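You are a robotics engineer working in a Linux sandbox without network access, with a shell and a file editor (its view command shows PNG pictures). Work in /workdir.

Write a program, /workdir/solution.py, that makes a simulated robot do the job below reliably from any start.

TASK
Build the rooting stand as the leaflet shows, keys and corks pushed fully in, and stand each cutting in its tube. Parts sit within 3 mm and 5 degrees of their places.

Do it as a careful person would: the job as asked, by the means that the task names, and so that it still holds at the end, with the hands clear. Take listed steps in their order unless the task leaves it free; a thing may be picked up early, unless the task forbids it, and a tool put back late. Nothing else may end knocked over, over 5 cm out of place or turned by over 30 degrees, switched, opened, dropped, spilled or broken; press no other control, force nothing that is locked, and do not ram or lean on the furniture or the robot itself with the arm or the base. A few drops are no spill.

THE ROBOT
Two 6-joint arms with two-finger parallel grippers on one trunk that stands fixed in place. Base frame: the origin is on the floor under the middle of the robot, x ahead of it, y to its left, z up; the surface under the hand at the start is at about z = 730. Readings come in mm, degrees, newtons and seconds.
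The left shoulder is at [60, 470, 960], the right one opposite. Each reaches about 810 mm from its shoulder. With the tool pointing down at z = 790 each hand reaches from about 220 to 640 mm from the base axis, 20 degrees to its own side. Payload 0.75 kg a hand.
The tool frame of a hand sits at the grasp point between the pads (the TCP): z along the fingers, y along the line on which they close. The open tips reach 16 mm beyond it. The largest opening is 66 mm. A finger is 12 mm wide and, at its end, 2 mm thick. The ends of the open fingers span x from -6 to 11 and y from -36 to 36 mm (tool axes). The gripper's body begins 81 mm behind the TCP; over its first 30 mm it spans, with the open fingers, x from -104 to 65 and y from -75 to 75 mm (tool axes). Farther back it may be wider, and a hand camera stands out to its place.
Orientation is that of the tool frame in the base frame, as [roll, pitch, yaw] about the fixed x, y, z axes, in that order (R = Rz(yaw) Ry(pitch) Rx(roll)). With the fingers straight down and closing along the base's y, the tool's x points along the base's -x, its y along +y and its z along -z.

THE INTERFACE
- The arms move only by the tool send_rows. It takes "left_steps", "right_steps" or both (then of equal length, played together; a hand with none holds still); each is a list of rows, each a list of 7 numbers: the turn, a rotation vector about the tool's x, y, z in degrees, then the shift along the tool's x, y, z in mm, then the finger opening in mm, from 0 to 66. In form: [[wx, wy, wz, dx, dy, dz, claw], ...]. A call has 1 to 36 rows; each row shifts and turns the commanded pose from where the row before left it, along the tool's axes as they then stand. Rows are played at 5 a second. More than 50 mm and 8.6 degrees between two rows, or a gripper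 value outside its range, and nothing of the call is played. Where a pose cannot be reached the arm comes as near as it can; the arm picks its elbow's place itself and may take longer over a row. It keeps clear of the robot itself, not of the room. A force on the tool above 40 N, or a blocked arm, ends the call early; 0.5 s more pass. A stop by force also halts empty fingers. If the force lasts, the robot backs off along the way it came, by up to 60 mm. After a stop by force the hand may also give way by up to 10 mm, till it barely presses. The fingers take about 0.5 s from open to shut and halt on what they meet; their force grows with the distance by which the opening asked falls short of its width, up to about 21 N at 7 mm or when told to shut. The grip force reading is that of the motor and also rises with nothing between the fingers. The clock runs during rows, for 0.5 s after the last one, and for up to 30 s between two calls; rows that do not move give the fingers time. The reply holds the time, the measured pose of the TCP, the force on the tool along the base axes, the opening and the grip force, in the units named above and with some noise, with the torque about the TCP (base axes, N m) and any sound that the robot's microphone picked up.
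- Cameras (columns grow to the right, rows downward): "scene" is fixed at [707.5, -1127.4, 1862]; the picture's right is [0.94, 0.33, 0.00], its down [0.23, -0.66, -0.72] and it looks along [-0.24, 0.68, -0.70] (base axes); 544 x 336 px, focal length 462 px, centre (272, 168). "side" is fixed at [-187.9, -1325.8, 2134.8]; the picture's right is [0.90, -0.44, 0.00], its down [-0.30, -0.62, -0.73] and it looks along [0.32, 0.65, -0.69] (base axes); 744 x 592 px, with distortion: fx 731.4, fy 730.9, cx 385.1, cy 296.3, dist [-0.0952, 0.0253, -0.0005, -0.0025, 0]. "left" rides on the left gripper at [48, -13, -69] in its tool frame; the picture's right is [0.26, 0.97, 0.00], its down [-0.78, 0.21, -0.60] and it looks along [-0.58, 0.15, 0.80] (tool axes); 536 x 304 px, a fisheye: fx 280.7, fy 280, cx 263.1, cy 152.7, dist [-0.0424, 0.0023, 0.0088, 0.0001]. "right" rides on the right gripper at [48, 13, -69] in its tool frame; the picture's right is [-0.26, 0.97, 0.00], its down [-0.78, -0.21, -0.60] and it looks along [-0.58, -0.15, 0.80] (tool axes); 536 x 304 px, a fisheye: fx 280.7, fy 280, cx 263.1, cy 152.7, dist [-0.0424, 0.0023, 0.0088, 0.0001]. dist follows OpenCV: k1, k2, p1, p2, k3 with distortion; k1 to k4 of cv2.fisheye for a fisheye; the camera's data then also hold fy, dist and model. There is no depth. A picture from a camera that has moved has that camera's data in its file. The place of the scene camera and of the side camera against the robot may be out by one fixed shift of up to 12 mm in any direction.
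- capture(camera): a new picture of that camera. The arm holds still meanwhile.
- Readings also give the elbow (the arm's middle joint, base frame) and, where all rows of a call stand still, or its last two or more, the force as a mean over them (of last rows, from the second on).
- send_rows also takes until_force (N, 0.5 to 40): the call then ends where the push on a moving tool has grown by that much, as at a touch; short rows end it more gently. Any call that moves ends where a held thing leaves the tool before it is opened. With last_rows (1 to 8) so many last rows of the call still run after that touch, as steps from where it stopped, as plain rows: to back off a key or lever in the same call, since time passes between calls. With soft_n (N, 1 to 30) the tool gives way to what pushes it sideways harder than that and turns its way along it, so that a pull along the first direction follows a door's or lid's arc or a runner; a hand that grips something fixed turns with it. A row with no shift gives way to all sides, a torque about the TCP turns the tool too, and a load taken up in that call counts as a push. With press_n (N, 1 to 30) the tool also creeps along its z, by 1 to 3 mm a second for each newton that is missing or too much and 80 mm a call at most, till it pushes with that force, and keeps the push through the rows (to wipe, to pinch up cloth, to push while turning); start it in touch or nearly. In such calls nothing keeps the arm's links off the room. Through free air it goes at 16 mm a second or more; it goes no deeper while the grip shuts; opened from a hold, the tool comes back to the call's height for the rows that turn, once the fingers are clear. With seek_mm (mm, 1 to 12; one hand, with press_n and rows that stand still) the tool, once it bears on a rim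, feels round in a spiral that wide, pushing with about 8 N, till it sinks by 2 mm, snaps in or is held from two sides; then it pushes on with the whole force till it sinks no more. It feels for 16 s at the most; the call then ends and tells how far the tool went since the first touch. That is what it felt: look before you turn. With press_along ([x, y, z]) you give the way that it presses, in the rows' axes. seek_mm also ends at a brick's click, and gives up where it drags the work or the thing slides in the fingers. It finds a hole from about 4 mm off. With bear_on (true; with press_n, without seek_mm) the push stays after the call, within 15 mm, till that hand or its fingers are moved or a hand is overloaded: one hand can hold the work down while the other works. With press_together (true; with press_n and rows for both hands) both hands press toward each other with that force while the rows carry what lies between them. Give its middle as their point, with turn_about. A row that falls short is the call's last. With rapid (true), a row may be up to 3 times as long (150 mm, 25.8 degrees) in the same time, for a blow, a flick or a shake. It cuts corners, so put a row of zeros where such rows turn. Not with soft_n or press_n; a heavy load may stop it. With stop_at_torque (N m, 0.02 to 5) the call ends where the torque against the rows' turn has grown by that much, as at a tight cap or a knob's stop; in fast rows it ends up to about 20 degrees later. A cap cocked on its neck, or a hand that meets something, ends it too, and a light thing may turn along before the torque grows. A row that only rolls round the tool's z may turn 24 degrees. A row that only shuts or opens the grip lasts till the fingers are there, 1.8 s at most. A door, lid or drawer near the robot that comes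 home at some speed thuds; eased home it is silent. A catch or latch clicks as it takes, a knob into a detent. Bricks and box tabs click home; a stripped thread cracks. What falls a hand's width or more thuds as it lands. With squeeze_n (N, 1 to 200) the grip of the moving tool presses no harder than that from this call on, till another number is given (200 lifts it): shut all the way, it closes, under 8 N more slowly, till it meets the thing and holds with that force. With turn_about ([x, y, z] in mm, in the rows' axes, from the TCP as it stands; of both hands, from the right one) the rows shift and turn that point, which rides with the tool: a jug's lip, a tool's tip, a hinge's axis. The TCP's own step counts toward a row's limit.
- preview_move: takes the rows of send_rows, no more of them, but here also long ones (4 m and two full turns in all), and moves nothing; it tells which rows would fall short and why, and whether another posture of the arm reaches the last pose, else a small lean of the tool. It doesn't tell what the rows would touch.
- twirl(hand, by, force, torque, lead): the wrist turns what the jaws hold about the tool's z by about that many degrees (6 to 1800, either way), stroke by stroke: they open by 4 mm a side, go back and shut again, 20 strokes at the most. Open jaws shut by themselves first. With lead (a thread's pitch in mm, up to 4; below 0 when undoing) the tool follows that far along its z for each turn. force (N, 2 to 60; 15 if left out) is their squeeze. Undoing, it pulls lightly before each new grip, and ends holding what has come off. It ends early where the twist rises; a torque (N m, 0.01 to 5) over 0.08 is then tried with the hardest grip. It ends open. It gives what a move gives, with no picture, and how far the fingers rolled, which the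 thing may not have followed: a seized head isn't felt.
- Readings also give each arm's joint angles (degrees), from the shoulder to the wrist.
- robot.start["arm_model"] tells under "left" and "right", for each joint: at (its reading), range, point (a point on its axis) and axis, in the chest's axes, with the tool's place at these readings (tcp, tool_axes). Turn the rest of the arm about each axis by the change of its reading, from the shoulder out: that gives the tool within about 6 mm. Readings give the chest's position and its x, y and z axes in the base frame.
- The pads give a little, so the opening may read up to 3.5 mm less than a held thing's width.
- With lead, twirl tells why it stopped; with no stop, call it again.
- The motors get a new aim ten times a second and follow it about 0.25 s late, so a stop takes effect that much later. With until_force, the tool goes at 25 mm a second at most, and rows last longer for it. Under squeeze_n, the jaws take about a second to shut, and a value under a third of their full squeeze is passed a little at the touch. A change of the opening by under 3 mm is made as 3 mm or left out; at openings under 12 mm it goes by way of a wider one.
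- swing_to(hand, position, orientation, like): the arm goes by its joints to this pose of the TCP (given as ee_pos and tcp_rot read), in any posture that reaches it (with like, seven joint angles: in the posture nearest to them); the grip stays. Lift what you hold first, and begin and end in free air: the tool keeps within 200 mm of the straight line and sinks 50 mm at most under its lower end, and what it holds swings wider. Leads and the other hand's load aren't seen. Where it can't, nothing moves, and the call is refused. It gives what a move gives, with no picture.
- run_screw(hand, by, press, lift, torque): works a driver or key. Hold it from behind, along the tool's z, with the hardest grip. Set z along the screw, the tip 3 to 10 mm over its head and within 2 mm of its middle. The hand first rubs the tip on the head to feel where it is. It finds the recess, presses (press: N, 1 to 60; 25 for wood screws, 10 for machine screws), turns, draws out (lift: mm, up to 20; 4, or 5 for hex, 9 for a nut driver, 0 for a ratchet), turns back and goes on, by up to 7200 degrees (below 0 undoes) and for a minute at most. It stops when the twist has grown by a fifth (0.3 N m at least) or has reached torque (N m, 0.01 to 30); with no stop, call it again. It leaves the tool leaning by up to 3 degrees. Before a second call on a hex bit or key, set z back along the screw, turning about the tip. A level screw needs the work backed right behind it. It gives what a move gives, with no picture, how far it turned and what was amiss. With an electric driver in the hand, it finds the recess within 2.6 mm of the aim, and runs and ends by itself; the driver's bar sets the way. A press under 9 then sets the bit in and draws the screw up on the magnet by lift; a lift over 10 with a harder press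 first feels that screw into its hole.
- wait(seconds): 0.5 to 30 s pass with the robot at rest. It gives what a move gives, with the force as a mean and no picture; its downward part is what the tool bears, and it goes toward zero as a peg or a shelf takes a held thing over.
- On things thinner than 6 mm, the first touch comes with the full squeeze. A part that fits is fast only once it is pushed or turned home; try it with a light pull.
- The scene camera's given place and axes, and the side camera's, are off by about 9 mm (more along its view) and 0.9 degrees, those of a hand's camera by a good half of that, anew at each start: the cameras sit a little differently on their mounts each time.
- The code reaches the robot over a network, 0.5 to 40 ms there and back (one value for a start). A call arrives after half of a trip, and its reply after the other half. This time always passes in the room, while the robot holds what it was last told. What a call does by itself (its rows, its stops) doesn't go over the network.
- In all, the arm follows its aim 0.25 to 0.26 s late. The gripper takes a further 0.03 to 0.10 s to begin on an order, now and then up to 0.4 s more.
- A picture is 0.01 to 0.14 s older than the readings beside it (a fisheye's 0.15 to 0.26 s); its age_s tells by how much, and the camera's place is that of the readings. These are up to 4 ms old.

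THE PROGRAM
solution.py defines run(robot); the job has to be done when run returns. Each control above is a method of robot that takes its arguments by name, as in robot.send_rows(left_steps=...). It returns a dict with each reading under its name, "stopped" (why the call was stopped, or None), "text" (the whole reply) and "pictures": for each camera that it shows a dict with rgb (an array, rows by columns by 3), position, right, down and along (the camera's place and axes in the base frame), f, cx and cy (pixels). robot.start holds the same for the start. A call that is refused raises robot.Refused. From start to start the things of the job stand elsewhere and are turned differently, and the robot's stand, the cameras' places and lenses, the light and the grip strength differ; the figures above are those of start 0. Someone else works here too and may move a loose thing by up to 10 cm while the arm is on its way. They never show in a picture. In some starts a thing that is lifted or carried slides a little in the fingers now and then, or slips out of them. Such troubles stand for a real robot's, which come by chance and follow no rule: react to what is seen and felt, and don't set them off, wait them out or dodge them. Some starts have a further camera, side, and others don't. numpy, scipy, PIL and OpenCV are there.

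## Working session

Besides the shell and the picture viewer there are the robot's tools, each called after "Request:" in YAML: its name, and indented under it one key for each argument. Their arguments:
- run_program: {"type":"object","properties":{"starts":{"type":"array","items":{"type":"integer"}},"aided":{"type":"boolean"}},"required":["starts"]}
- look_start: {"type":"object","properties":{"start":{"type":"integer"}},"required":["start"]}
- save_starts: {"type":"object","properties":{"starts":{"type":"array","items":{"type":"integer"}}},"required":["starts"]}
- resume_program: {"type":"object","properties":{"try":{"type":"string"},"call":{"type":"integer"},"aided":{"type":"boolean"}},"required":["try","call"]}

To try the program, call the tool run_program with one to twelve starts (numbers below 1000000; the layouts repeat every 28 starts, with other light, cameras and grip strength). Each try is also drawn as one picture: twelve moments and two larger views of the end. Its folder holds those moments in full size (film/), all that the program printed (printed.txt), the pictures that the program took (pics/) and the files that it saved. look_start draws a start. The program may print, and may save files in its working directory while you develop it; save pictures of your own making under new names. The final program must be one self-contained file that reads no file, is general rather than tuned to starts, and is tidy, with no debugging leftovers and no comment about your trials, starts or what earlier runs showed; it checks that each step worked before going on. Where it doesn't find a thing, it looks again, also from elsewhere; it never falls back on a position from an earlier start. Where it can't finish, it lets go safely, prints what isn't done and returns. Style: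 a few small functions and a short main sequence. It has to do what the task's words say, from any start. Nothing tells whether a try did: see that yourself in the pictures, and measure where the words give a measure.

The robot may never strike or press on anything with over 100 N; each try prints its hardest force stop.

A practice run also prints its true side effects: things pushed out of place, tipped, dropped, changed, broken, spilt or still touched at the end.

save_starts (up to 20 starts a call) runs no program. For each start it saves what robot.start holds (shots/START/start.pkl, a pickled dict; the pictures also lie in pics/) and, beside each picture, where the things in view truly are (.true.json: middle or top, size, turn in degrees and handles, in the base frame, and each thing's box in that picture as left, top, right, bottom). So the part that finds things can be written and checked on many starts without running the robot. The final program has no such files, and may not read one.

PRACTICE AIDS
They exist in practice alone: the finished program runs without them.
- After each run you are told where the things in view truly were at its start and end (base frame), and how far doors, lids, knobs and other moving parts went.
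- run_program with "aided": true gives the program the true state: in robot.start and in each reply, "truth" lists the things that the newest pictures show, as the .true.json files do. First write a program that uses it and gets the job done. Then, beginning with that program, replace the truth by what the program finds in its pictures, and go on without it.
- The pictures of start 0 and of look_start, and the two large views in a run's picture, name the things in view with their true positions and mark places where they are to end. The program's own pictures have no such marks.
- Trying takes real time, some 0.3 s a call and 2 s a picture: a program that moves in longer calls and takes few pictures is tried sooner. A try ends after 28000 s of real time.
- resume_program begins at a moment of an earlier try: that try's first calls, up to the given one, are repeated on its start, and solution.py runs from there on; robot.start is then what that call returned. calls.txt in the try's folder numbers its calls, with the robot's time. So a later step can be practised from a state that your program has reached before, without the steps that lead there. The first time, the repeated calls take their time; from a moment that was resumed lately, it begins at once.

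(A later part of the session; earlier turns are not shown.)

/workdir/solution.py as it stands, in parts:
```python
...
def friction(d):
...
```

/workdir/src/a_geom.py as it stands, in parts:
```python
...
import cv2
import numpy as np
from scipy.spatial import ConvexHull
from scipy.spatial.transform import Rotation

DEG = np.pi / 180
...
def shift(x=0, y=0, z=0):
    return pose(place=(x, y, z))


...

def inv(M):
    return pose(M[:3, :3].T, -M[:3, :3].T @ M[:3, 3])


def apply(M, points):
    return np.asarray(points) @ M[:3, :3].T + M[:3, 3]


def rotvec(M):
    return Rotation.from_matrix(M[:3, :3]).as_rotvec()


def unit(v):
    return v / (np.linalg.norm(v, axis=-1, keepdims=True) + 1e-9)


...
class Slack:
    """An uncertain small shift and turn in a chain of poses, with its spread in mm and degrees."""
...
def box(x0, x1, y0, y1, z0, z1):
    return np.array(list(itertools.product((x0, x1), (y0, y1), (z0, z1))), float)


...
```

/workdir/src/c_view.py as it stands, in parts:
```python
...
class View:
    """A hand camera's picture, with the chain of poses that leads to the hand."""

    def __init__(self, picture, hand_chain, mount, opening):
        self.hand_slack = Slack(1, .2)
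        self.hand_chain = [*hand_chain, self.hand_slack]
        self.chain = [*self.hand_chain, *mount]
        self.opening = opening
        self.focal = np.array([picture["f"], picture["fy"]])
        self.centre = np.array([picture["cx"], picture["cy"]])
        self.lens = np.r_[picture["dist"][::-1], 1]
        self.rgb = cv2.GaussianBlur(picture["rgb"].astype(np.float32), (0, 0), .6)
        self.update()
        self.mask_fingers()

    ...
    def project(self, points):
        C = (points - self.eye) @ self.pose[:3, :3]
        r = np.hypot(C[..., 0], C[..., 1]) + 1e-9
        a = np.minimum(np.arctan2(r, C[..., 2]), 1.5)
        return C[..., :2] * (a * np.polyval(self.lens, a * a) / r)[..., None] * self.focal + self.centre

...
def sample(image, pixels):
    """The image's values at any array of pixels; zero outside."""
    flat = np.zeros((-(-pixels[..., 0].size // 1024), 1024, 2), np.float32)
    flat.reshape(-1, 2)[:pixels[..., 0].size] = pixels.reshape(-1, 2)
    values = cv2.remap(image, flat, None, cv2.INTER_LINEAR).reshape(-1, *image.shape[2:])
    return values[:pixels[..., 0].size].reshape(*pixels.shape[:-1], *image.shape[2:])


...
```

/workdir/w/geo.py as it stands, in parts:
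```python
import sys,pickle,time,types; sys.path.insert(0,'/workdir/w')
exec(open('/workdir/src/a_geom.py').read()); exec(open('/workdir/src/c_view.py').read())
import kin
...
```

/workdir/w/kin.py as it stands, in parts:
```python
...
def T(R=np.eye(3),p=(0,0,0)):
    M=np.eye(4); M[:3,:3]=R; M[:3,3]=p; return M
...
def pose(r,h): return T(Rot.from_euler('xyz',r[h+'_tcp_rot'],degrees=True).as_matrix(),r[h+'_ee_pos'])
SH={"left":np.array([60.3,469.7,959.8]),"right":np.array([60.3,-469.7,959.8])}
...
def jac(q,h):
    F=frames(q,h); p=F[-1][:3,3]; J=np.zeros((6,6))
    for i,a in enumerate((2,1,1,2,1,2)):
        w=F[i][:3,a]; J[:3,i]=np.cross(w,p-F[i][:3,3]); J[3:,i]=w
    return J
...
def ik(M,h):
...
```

View /workdir/w/a.png

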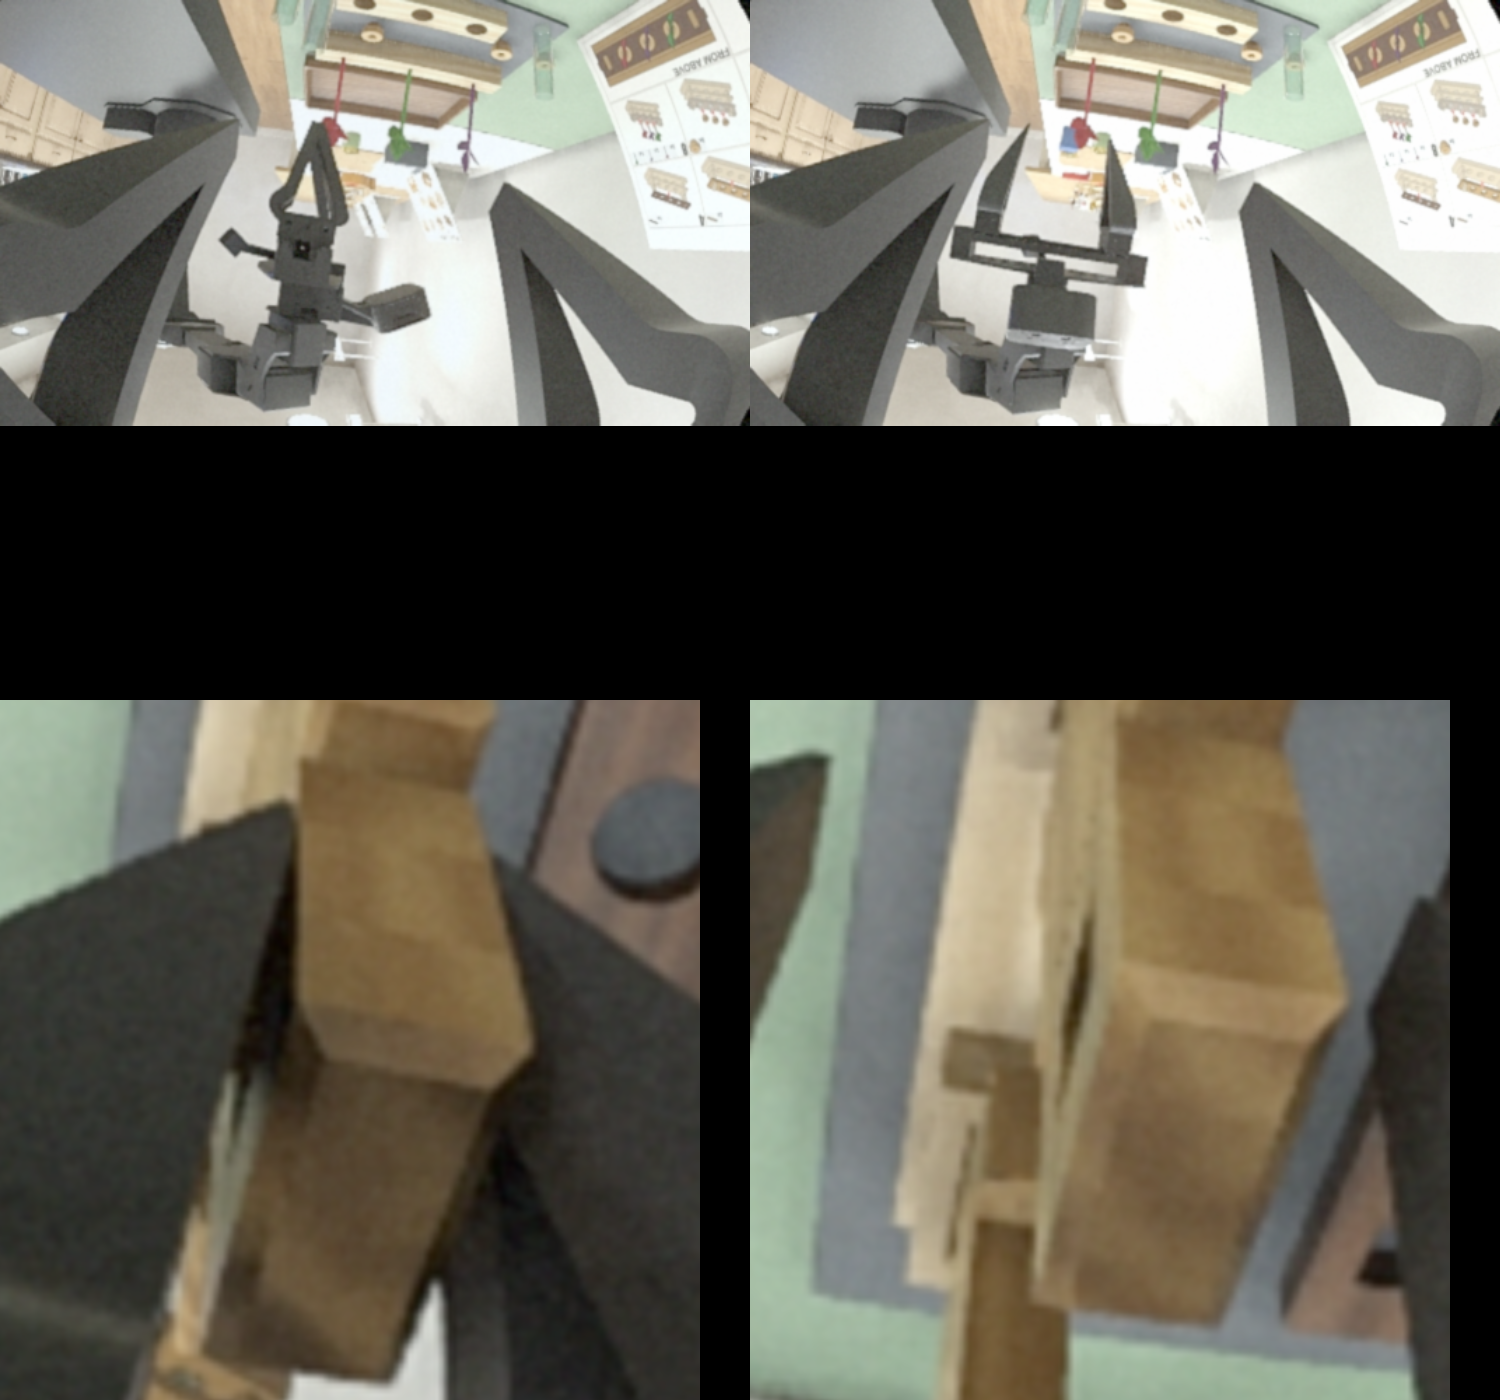

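```bash
cd /workdir; python3 - <<'E'
import sys,pickle; sys.path.insert(0,'w')
from kin import *
np.set_printoptions(precision=2,suppress=True,linewidth=170)
for run in('006_start0','005_start0','005_start5','006_start21'):
  L=pickle.load(open(f'runs/{run}/log.pkl','rb'))
  for h in SH:
    X=[];Y=[];Q=[]
    for r in L:
        if r.get('kind')=='go' and r['hand']==h and 'reach' not in r['text']:
            qc=ik(r['cmd'],h); q=ik(pose(r,h),h)
            if qc is None or q is None: continue
            W=np.r_[np.array(r[h+'_contact_force'])/1000,r[h+'_torque']]; X.append(jac(q,h).T@W); Y.append(np.degrees((q-qc+np.pi)%(2*np.pi)-np.pi)); Q.append(q)
    if len(X)<10: continue
    X,Y,Q=map(np.array,(X,Y,Q)); o=[]
    for j in range(6):
        A=np.c_[X[:,j],np.ones(len(X))]; c=np.linalg.lstsq(A,Y[:,j],rcond=None)[0]; o.append((*c,(Y[:,j]-A@c).std(),Y[:,j].std(),X[:,j].std(),X[:,j].mean()))
    print(run,h,len(X)); print(np.array(o).T)
E
```

```text
006_start0 left 75
[[ 0.01  0.47  0.16  0.65  0.08  1.25]
 [-0.03  0.4   0.05 -0.7   0.01  0.24]
 [ 0.12  0.4   0.24  0.15  0.19  0.2 ]
 [ 0.12  0.67  0.32  0.19  0.2   0.21]
 [ 0.26  1.15  1.39  0.18  0.87  0.03]
 [ 0.04  0.12 -0.21  0.01 -0.2   0.  ]]
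005_start0 left 114
[[-0.08 -0.28  0.12  0.11 -0.04  0.41]
 [ 0.06  0.38  0.12 -0.28  0.05  0.15]
 [ 0.15  0.59  0.31  0.2   0.22  0.22]
 [ 0.16  0.61  0.44  0.21  0.23  0.22]
 [ 0.75  0.64  2.57  0.22  1.84  0.04]
 [-0.04  0.4  -0.13  0.02 -0.16 -0.  ]]
005_start0 right 114
[[ 0.07 -0.31  0.14  0.53 -0.04  1.85]
 [ 0.21  0.89  0.9  -0.93 -0.37  0.2 ]
 [ 0.14  0.57  0.37  0.19  0.32  0.23]
 [ 0.14  0.67  0.56  0.2   0.33  0.23]
 [ 0.46  1.1   3.02  0.14  2.16  0.03]
 [-0.03  0.35  0.36  0.02  0.18 -0.  ]]
005_start5 left 114
[[-0.04 -0.4   0.17  0.07 -0.09  0.52]
 [ 0.12  0.34  0.1  -0.35  0.11  0.25]
 [ 0.19  0.58  0.28  0.22  0.22  0.28]
 [ 0.2   0.64  0.52  0.22  0.26  0.28]
 [ 0.72  0.67  2.53  0.2   1.73  0.03]
 [ 0.01  0.32 -0.09  0.02 -0.1  -0.01]]
005_start5 right 114
[[ 0.1  -0.27  0.13  0.14 -0.07  2.02]
 [ 0.02  0.41 -0.09 -0.03  0.03  0.09]
 [ 0.15  0.59  0.33  0.23  0.23  0.16]
 [ 0.16  0.66  0.51  0.23  0.27  0.17]
 [ 0.5   1.09  2.89  0.15  2.06  0.02]
 [ 0.03  0.25  0.18  0.01  0.11 -0.  ]]
006_start21 left 50
[[ 0.24  0.36  0.18  0.02 -0.   -1.66]
 [-0.04  0.08 -0.24 -0.37  0.28  0.1 ]
 [ 0.17  0.5   0.35  0.23  0.35  0.3 ]
 [ 0.18  0.65  0.47  0.23  0.35  0.31]
 [ 0.24  1.15  1.73  0.13  1.06  0.04]
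 [-0.03  0.35  0.49  0.02  0.24 -0.  ]]
006_start21 right 48
[[ 0.07  0.38  0.15  0.27  0.07  1.34]
 [-0.   -0.06 -0.13  0.12  0.07 -0.14]
 [ 0.15  0.53  0.56  0.22  0.39  0.3 ]
 [ 0.15  0.65  0.61  0.22  0.4   0.3 ]
 [ 0.41  0.95  1.63  0.15  1.19  0.02]
 [-0.12  0.29  0.63 -0.    0.38  0.  ]]
```

```bash
cd /workdir; python3 - <<'E'
import re
s=open('src/a_geom.py').read()
s=s.replace('''def inv(M):
    return pose(M[:3, :3].T, -M[:3, :3].T @ M[:3, 3])


def apply(M, points):
    return np.asarray(points) @ M[:3, :3].T + M[:3, 3]
''','''def spin(axis, angles):
    """Turns about one of the three axes, by one angle or an array of them."""
    M = np.tile(np.eye(4), (*np.shape(angles), 1, 1))
    i, j = (axis + 1) % 3, (axis + 2) % 3
    M[..., i, i] = M[..., j, j] = np.cos(angles)
    M[..., j, i], M[..., i, j] = np.sin(angles), -np.sin(angles)
    return M


def circle(count):
    return spin(2, np.arange(count) * 2 * np.pi / count)


def apply(M, points):
    """The points as placed by a pose, or by each of an array of poses."""
    points = np.asarray(points)
    return points @ M[..., :3, :3].swapaxes(-1, -2) + (M[..., None, :3, 3] if M.ndim > 2 else M[:3, 3])
''')
s=s.replace("import numpy as np\n","import numpy as np\nfrom numpy.linalg import inv, norm\n").replace("np.linalg.norm","norm")
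open('src/a_geom.py','w').write(s)
s=open('src/c_view.py').read().replace("np.linalg.norm","norm"); open('src/c_view.py','w').write(s)
E
cat > src/d_arm.py <<'E'


# ---------------------------------------------------------------- arms

SHOULDERS = {"left": (60.3, 469.7, 959.8), "right": (60.3, -469.7, 959.8)}
LINKS = ((0, 0, 0), (0, 0, 0), (59.5, 0, 300), (0, 0, 299.7), (0, 0, 0), (0, 0, 199.6))
AXES = (2, 1, 1, 2, 1, 2)
JOINT_LOW = np.radians([-120, -60, 24, -130, 12, -170])
JOINT_HIGH = np.radians([120, 66, 165, 130, 122, 170])
JOINT_PLAY = np.radians([.1, .85, .4, .2, .2, .2])


def tool_pose(side, joints):
    M = shift(*SHOULDERS[side])
    for i, (link, axis) in enumerate(zip(LINKS, AXES)):
        M = M @ shift(*link) @ spin(axis, joints[..., i])
    return M


def joints_for(side, M):
    """Joint angles for tool poses; a pose out of reach gives a straight elbow."""
    x, y, z = np.moveaxis(M[..., :3, 3] - LINKS[5][2] * M[..., :3, 2] - SHOULDERS[side], -1, 0)
    upper, fore, crook = norm(LINKS[2]), LINKS[3][2], np.arctan2(LINKS[2][0], LINKS[2][2])
    bend = np.arccos(np.clip((x * x + y * y + z * z - upper ** 2 - fore ** 2) / (2 * upper * fore), -1, 1))
    waist = np.arctan2(y, x)
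    lean = np.arctan2(np.hypot(x, y), z) - np.arctan2(fore * np.sin(bend), upper + fore * np.cos(bend))
    W = spin(1, -lean - bend) @ spin(2, -waist) @ M
    return np.stack([waist, lean - crook, bend + crook, np.arctan2(W[..., 1, 2], W[..., 0, 2]),
                     np.arccos(np.clip(W[..., 2, 2], -1, 1)), np.arctan2(W[..., 2, 1], -W[..., 2, 0])], -1)


def camera_pose(picture):
    axes = np.c_[picture["right"], picture["down"], picture["along"]]
    return pose(Rotation.from_matrix(axes).as_matrix(), picture["position"])


class Arm:
    """One arm. Its poses are true ones: the joints' readings plus offsets that the pictures give."""

    def __init__(self, robot, side):
        self.robot, self.side = robot, side
        self.offsets = [Slack(0, np.eye(3)[axis] * d) for axis, d in zip(AXES, (.4, .4, .4, 1, 1.5, 3))]
        self.mount = [inv(self.read_pose(robot.start)) @ camera_pose(robot.start["pictures"][side]), Slack(4, .4)]
        self.take(robot.start)
        self.aim, self.lag, self.opening = self.reading, np.zeros(6), 66

    def read_pose(self, reply):
        rotation = Rotation.from_euler("xyz", reply[f"{self.side}_tcp_rot"], degrees=True)
        return pose(rotation.as_matrix(), reply[f"{self.side}_ee_pos"])

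    def take(self, reply):
        self.reading = joints_for(self.side, self.read_pose(reply))
        self.force = np.array(reply[f"{self.side}_contact_force"])
        self.width = reply[f"{self.side}_gripper_width"]

    @property
    def joints(self):
        return self.reading + [s.x.sum() for s in self.offsets]

    @property
    def pose(self):
        return tool_pose(self.side, self.joints)

    @property
    def chain(self):
        links = [(shift(*link) @ spin(axis, q), s) for link, axis, q, s in zip(LINKS, AXES, self.reading, self.offsets)]
        return [shift(*SHOULDERS[self.side]), *itertools.chain(*links)]

    def look(self):
        picture = self.robot.capture(camera=self.side)["pictures"][self.side]
        self.reading = joints_for(self.side, camera_pose(picture) @ inv(self.mount[0]))
        return View(picture, self)

    def send(self, aims, **options):
        """Plays a row for each of these aims of the joints; tells whether all were played."""
        for start in range(0, len(aims), 36):
            poses = tool_pose(self.side, np.array([self.aim, *aims[start:start + 36]]))
            rows = [np.r_[rotvec(D) / DEG, D[:3, 3], self.opening].tolist() for D in inv(poses[:-1]) @ poses[1:]]
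            reply = self.robot.send_rows(**{f"{self.side}_steps": rows}, **options)
            self.take(reply)
            self.aim = aims[start:start + 36][-1]
            if reply["stopped"] or "out of reach" in reply["text"] or "press_n" in options:
                self.aim = self.reading - self.lag
                return False
        return True

    def follow(self, path, touching=False, **options):
        """Goes through joint angles, leading each joint by the play of its friction."""
        path = np.array([self.joints, *path])
        earlier = path[np.maximum(np.arange(1, len(path)) - 4, 0)]
        lead = JOINT_PLAY * np.clip((path[1:] - earlier) / (.1 * DEG), -1, 1)
        aims = path[1:] + self.reading - self.joints - self.lag + lead
        done = self.send([*aims, aims[-1]], **options)
        if done and not touching:
            self.lag += .5 * (self.reading - self.aim + lead[-1] - self.lag) * abs(lead[-1]) / JOINT_PLAY
            self.lag = np.clip(self.lag, *(self.reading - self.aim + 1.5 * s * JOINT_PLAY for s in (-1, 1)))
        return done

    def line(self, target, step=10, **options):
        """Goes straight to a pose of the tool."""
        start, D = self.pose, inv(self.pose) @ target
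        count = int(max(norm(D[:3, 3]) / step, norm(rotvec(D)) / (4 * DEG))) + 1
        poses = [start @ pose(rotvec(D) * t, D[:3, 3] * t) for t in np.arange(1, count + 1) / count]
        return self.follow(joints_for(self.side, np.array(poses)), **options)

    def grip(self, opening, **options):
        self.opening = float(np.clip(opening, 0, 66))
        self.send([self.aim] * 4, **options)


def sweep(side, corners, step=30):
    """Joint angles in small steps along straight lines in joint space."""
    path = []
    for a, b in zip(corners, corners[1:]):
        count = int(max(abs(b - a) @ [600, 600, 500, 150, 200, 0] / step, abs(b - a).sum() / (7 * DEG))) + 1
        path += list(np.linspace(a, b, count + 1)[1:])
    return np.array(path)
E
python3 - <<'E'
s=open('/workdir/src/c_view.py').read()
s=s.replace('''    def __init__(self, picture, hand_chain, mount, opening):
        self.hand_slack = Slack(1, .2)
        self.hand_chain = [*hand_chain, self.hand_slack]
        self.chain = [*self.hand_chain, *mount]
        self.opening = opening
''','''    def __init__(self, picture, arm):
        self.arm, self.opening = arm, arm.width
        self.hand_slack = Slack(.4, .1)
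        self.hand_chain = [*arm.chain, self.hand_slack]
        self.chain = [*self.hand_chain, *arm.mount]
''')
open('/workdir/src/c_view.py','w').write(s)
E
cat > w/sv.py <<'E'
# choose survey joint poses
exec(''.join(open(f'/workdir/src/{f}.py').read() for f in('a_geom','c_view','d_arm')))
import pickle,types
np.set_printoptions(precision=2,suppress=True,linewidth=170)
def finger_poses(o): return [shift(y=o/2),shift(y=-o/2)@np.diag([1,-1,1,1.])]
FINGER_PIECES=[np.r_[box(-1,10,-1,1,14,14.5),box(-16,18,3,21,-30,-30)],np.r_[box(-16,18,3,21,-30,-30),box(-27,29,3,28,-60,-50)]]
d=pickle.load(open('shots/3/start.pkl','rb')); a=Arm(types.SimpleNamespace(start=d),'right'); v=View(d['pictures']['right'],a)
rng=np.random.default_rng(0)
g=np.stack(np.meshgrid(np.arange(240,760,20.),np.arange(-460,200,20.),[750.]),-1).reshape(-1,3)
wt=np.where(g[:,1]>100,.4,1)*np.where(g[:,1]<-400,.5,1)
C=[]
for _ in range(6000):
    q=np.radians([5*rng.integers(0,14),5*rng.integers(-5,10),5*rng.integers(6,24),15*rng.integers(-2,3),5*rng.integers(6,25),15*rng.integers(-10,11)])
    M=tool_pose('right',q); p=M[:3,3]
    if not(975<p[2]<1060 and 260<p[0]<580 and -450<p[1]<100 and M[2,2]<-.75): continue
    v.pose=M@a.mount[0]; v.eye=v.pose[:3,3]; u=v.project(g); r=g-v.eye; dist=norm(r,axis=1)
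    vis=(sample(v.free,u)>0)*np.clip((330/dist)**2,0,1)*(-r[:,2]/dist>.55)
    C.append((q,vis,unit(r),p))
print(len(C))
def score(idx):
    V=np.array([C[i][1] for i in idx]); R=np.array([C[i][2] for i in idx]); n=V.sum(0)+1e-6
    spread=np.sqrt(np.maximum(1-norm((V[...,None]*R).sum(0)/n[:,None],axis=1)**2,0))
    Q=np.array([C[i][0] for i in idx])
    return (wt*np.log(.2+n*np.minimum(spread,.4)/.4)).mean()+.15*Q[:,5].std()+.3*Q[:,3].std()+.2*Q[:,4].std()
idx=list(rng.integers(0,len(C),12))
for it in range(3):
    for k in range(len(idx)): idx[k]=max(range(len(C)),key=lambda c:score(idx[:k]+[c]+idx[k+1:]))
idx.sort(key=lambda i:C[i][0][5])
for i in idx: print(np.degrees(C[i][0]).round().astype(int).tolist(),C[i][3].round())
print(sum(C[i][1] for i in idx).reshape(33,26)[::3,::3].round(1))
E
time python3 w/sv.py
```

```text
403
[55, 10, 95, -30, 55, -150] [ 399. -128. 1001.]
[15, 5, 95, 15, 45, -150] [ 530. -306. 1043.]
[55, 10, 95, -30, 55, -150] [ 399. -128. 1001.]
[30, 35, 45, 0, 95, -135] [ 522. -203. 1025.]
[20, 25, 70, -15, 80, -135] [ 545. -347.  988.]
[10, -15, 115, 15, 95, 15] [ 272. -380. 1027.]
[60, 40, 40, 0, 115, 30] [ 301.  -52. 1011.]
[40, 45, 35, 15, 85, 105] [487. -45. 996.]
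[0, 10, 100, 30, 40, 120] [ 558. -406.  986.]
[5, 15, 90, 30, 50, 135] [ 566. -349.  995.]
[60, 40, 50, -15, 55, 135] [423.  74. 993.]
[60, 40, 50, -15, 55, 135] [423.  74. 993.]
[[1.7 2.5 1.6 3.2 4.4 4.5 2.2 0.7 2.3]
 [1.8 2.4 5.1 4.3 4.7 4.7 3.7 1.8 2.4]
 [2.5 3.2 4.1 4.1 5.2 5.3 5.8 3.6 2.9]
 [2.6 4.  4.3 5.8 4.4 3.  5.8 5.3 2.4]
 [3.6 4.8 4.4 5.3 6.4 6.9 6.5 4.8 2.3]
 [4.1 5.5 4.5 6.6 6.7 7.  6.4 4.6 2.9]
 [2.  5.8 6.2 5.9 7.4 7.  5.6 3.9 2.2]
 [2.8 3.4 4.  5.6 7.2 6.8 4.8 3.1 2.2]
 [4.  4.2 5.3 5.4 6.3 5.  4.6 3.7 2.7]
 [2.7 4.4 4.8 5.1 4.7 3.5 3.9 3.5 2.7]
 [2.1 3.8 3.8 3.5 4.  2.9 2.3 2.  1.7]]
real	0m3.597s
user	0m3.720s
sys	0m0.064s
```

```bash
cd /workdir; df -h . | tail -1; cat > w/rec.py <<'E'
import pickle,time,cv2,numpy as np
def pack(r):
    r=dict(r); r['pictures']={k:dict(p,rgb=cv2.imencode('.png',p['rgb'])[1]) for k,p in (r.get('pictures') or {}).items()}; return r
def unpack(r):
    r=dict(r); r['pictures']={k:dict(p,rgb=cv2.imdecode(p['rgb'],1)) for k,p in r['pictures'].items()}; return r
class Rec:
    def __init__(s,robot): s.robot=robot; s.start=robot.start; s.Refused=robot.Refused; s.f=open('rec.pkl','wb'); s.n=0; s.last=robot.start; s.truth={}; s.log('start',{},robot.start)
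    def log(s,name,kw,r): pickle.dump((name,kw,pack(r)),s.f); s.f.flush()
    def __getattr__(s,name):
        def call(**kw):
            r=getattr(s.robot,name)(**kw); s.n+=1; s.log(name,kw,r); s.last=r; return r
        return call
def load(run):
    out=[]
    with open(f'/workdir/runs/{run}/rec.pkl','rb') as f:
        while True:
            try: out.append(pickle.load(f))
            except EOFError: return out
E
cat > w/build.py <<'E'
import sys,glob
def source(files=None): return ''.join(open(f).read() for f in sorted(glob.glob('/workdir/src/*.py')) if not files or f.split('/')[-1][0] in files)
if __name__=='__main__':
    open('/workdir/solution.py','w').write(source()+''.join('\n\n'+open(f).read() for f in sys.argv[1:]))
E
cat > w/x_survey.py <<'E'
import sys; sys.path.insert(0,'/workdir/w'); import rec
SURVEY=np.radians([[15,5,95,15,45,-150],[20,25,70,-15,80,-135],[30,35,45,0,95,-135],[55,10,95,-30,55,-150],[45,15,80,-30,70,-60],[30,15,75,30,65,-30],[10,-15,115,15,95,15],[60,40,40,0,115,30],[40,5,95,0,65,60],[60,40,50,-15,55,135],[40,45,35,15,85,105],[5,15,90,30,50,135]])
PARK=np.radians([-20,-15,100,0,85,0])
MIRROR={'left':np.array([-1,1,1,-1,1,-1]),'right':1}
def run(robot):
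    robot=rec.Rec(robot); arms=[Arm(robot,s) for s in SHOULDERS]
    for a in arms: a.follow(sweep(a.side,[a.joints,PARK*MIRROR[a.side]]))
    for a in arms:
        E=[]
        for q in SURVEY*MIRROR[a.side]:
            a.follow(sweep(a.side,[a.joints,q])); robot.capture(camera=a.side); E.append((a.joints-q)/DEG)
        a.follow(sweep(a.side,[a.joints,PARK*MIRROR[a.side]]))
        print(np.sqrt(np.mean(np.square(E),0)).round(2))
E
python3 w/build.py w/x_survey.py; python3 - <<'E'
exec(open('/workdir/solution.py').read())
np.set_printoptions(precision=2,suppress=True,linewidth=170)
P=tool_pose('right',sweep('right',[PARK,*SURVEY,PARK])); print(len(P),P[:,2,3].min(),P[:,0,3].max(),tool_pose('right',PARK)[:3,3]); print(tool_pose('right',SURVEY)[:,:3,3].round(),tool_pose('right',SURVEY)[:,2,2])
D=inv(P[:-1])@P[1:]; print(norm(D[:,:3,3],axis=1).max(),max(norm(rotvec(d)) for d in D)/DEG)
print(apply(P,box(-120,-60,-40,40,-148,-100))[...,2].min(),apply(P,box(-120,-60,-40,40,-148,-100))[...,0].max())
E
```

```text
/dev/vda        252G  1.8G   80G   3% /
433 986.0071254988629 572.0763770089017 [ 354.47 -576.77 1094.53]
[[ 530. -306. 1043.]
 [ 545. -347.  988.]
 [ 522. -203. 1025.]
 [ 399. -128. 1001.]
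 [ 471. -191. 1040.]
 [ 465. -132. 1078.]
 [ 272. -380. 1027.]
 [ 301.  -52. 1011.]
 [ 391. -192. 1009.]
 [ 423.   74.  993.]
 [ 487.  -45.  996.]
 [ 566. -349.  995.]] [-0.8  -0.96 -1.   -0.83 -0.84 -0.78 -0.93 -0.97 -0.97 -0.79 -0.93 -0.81]
9.620855671770633 5.189102774434848
1002.3729991203729 579.1092742682954
```

```bash
cd /workdir; python3 - <<'E'
s=open('src/d_arm.py').read()
i=s.index('def sweep')
s=s[:i]+'''def sweep(side, corners, step=28):
    """Joint angles in small steps along straight lines in joint space."""
    path = []
    for a, b in zip(corners, corners[1:]):
        M = tool_pose(side, np.linspace(a, b, 11))
        D = inv(M[:-1]) @ M[1:]
        pace = max(max(norm(d[:3, 3]) / step, norm(rotvec(d)) / (6 * DEG)) for d in D)
        path += list(np.linspace(a, b, int(max(10 * pace, abs(b - a).max() / (6 * DEG))) + 2)[1:])
    return np.array(path)
'''
open('src/d_arm.py','w').write(s)
E
python3 w/build.py w/x_survey.py
```

```text
(no output)
```

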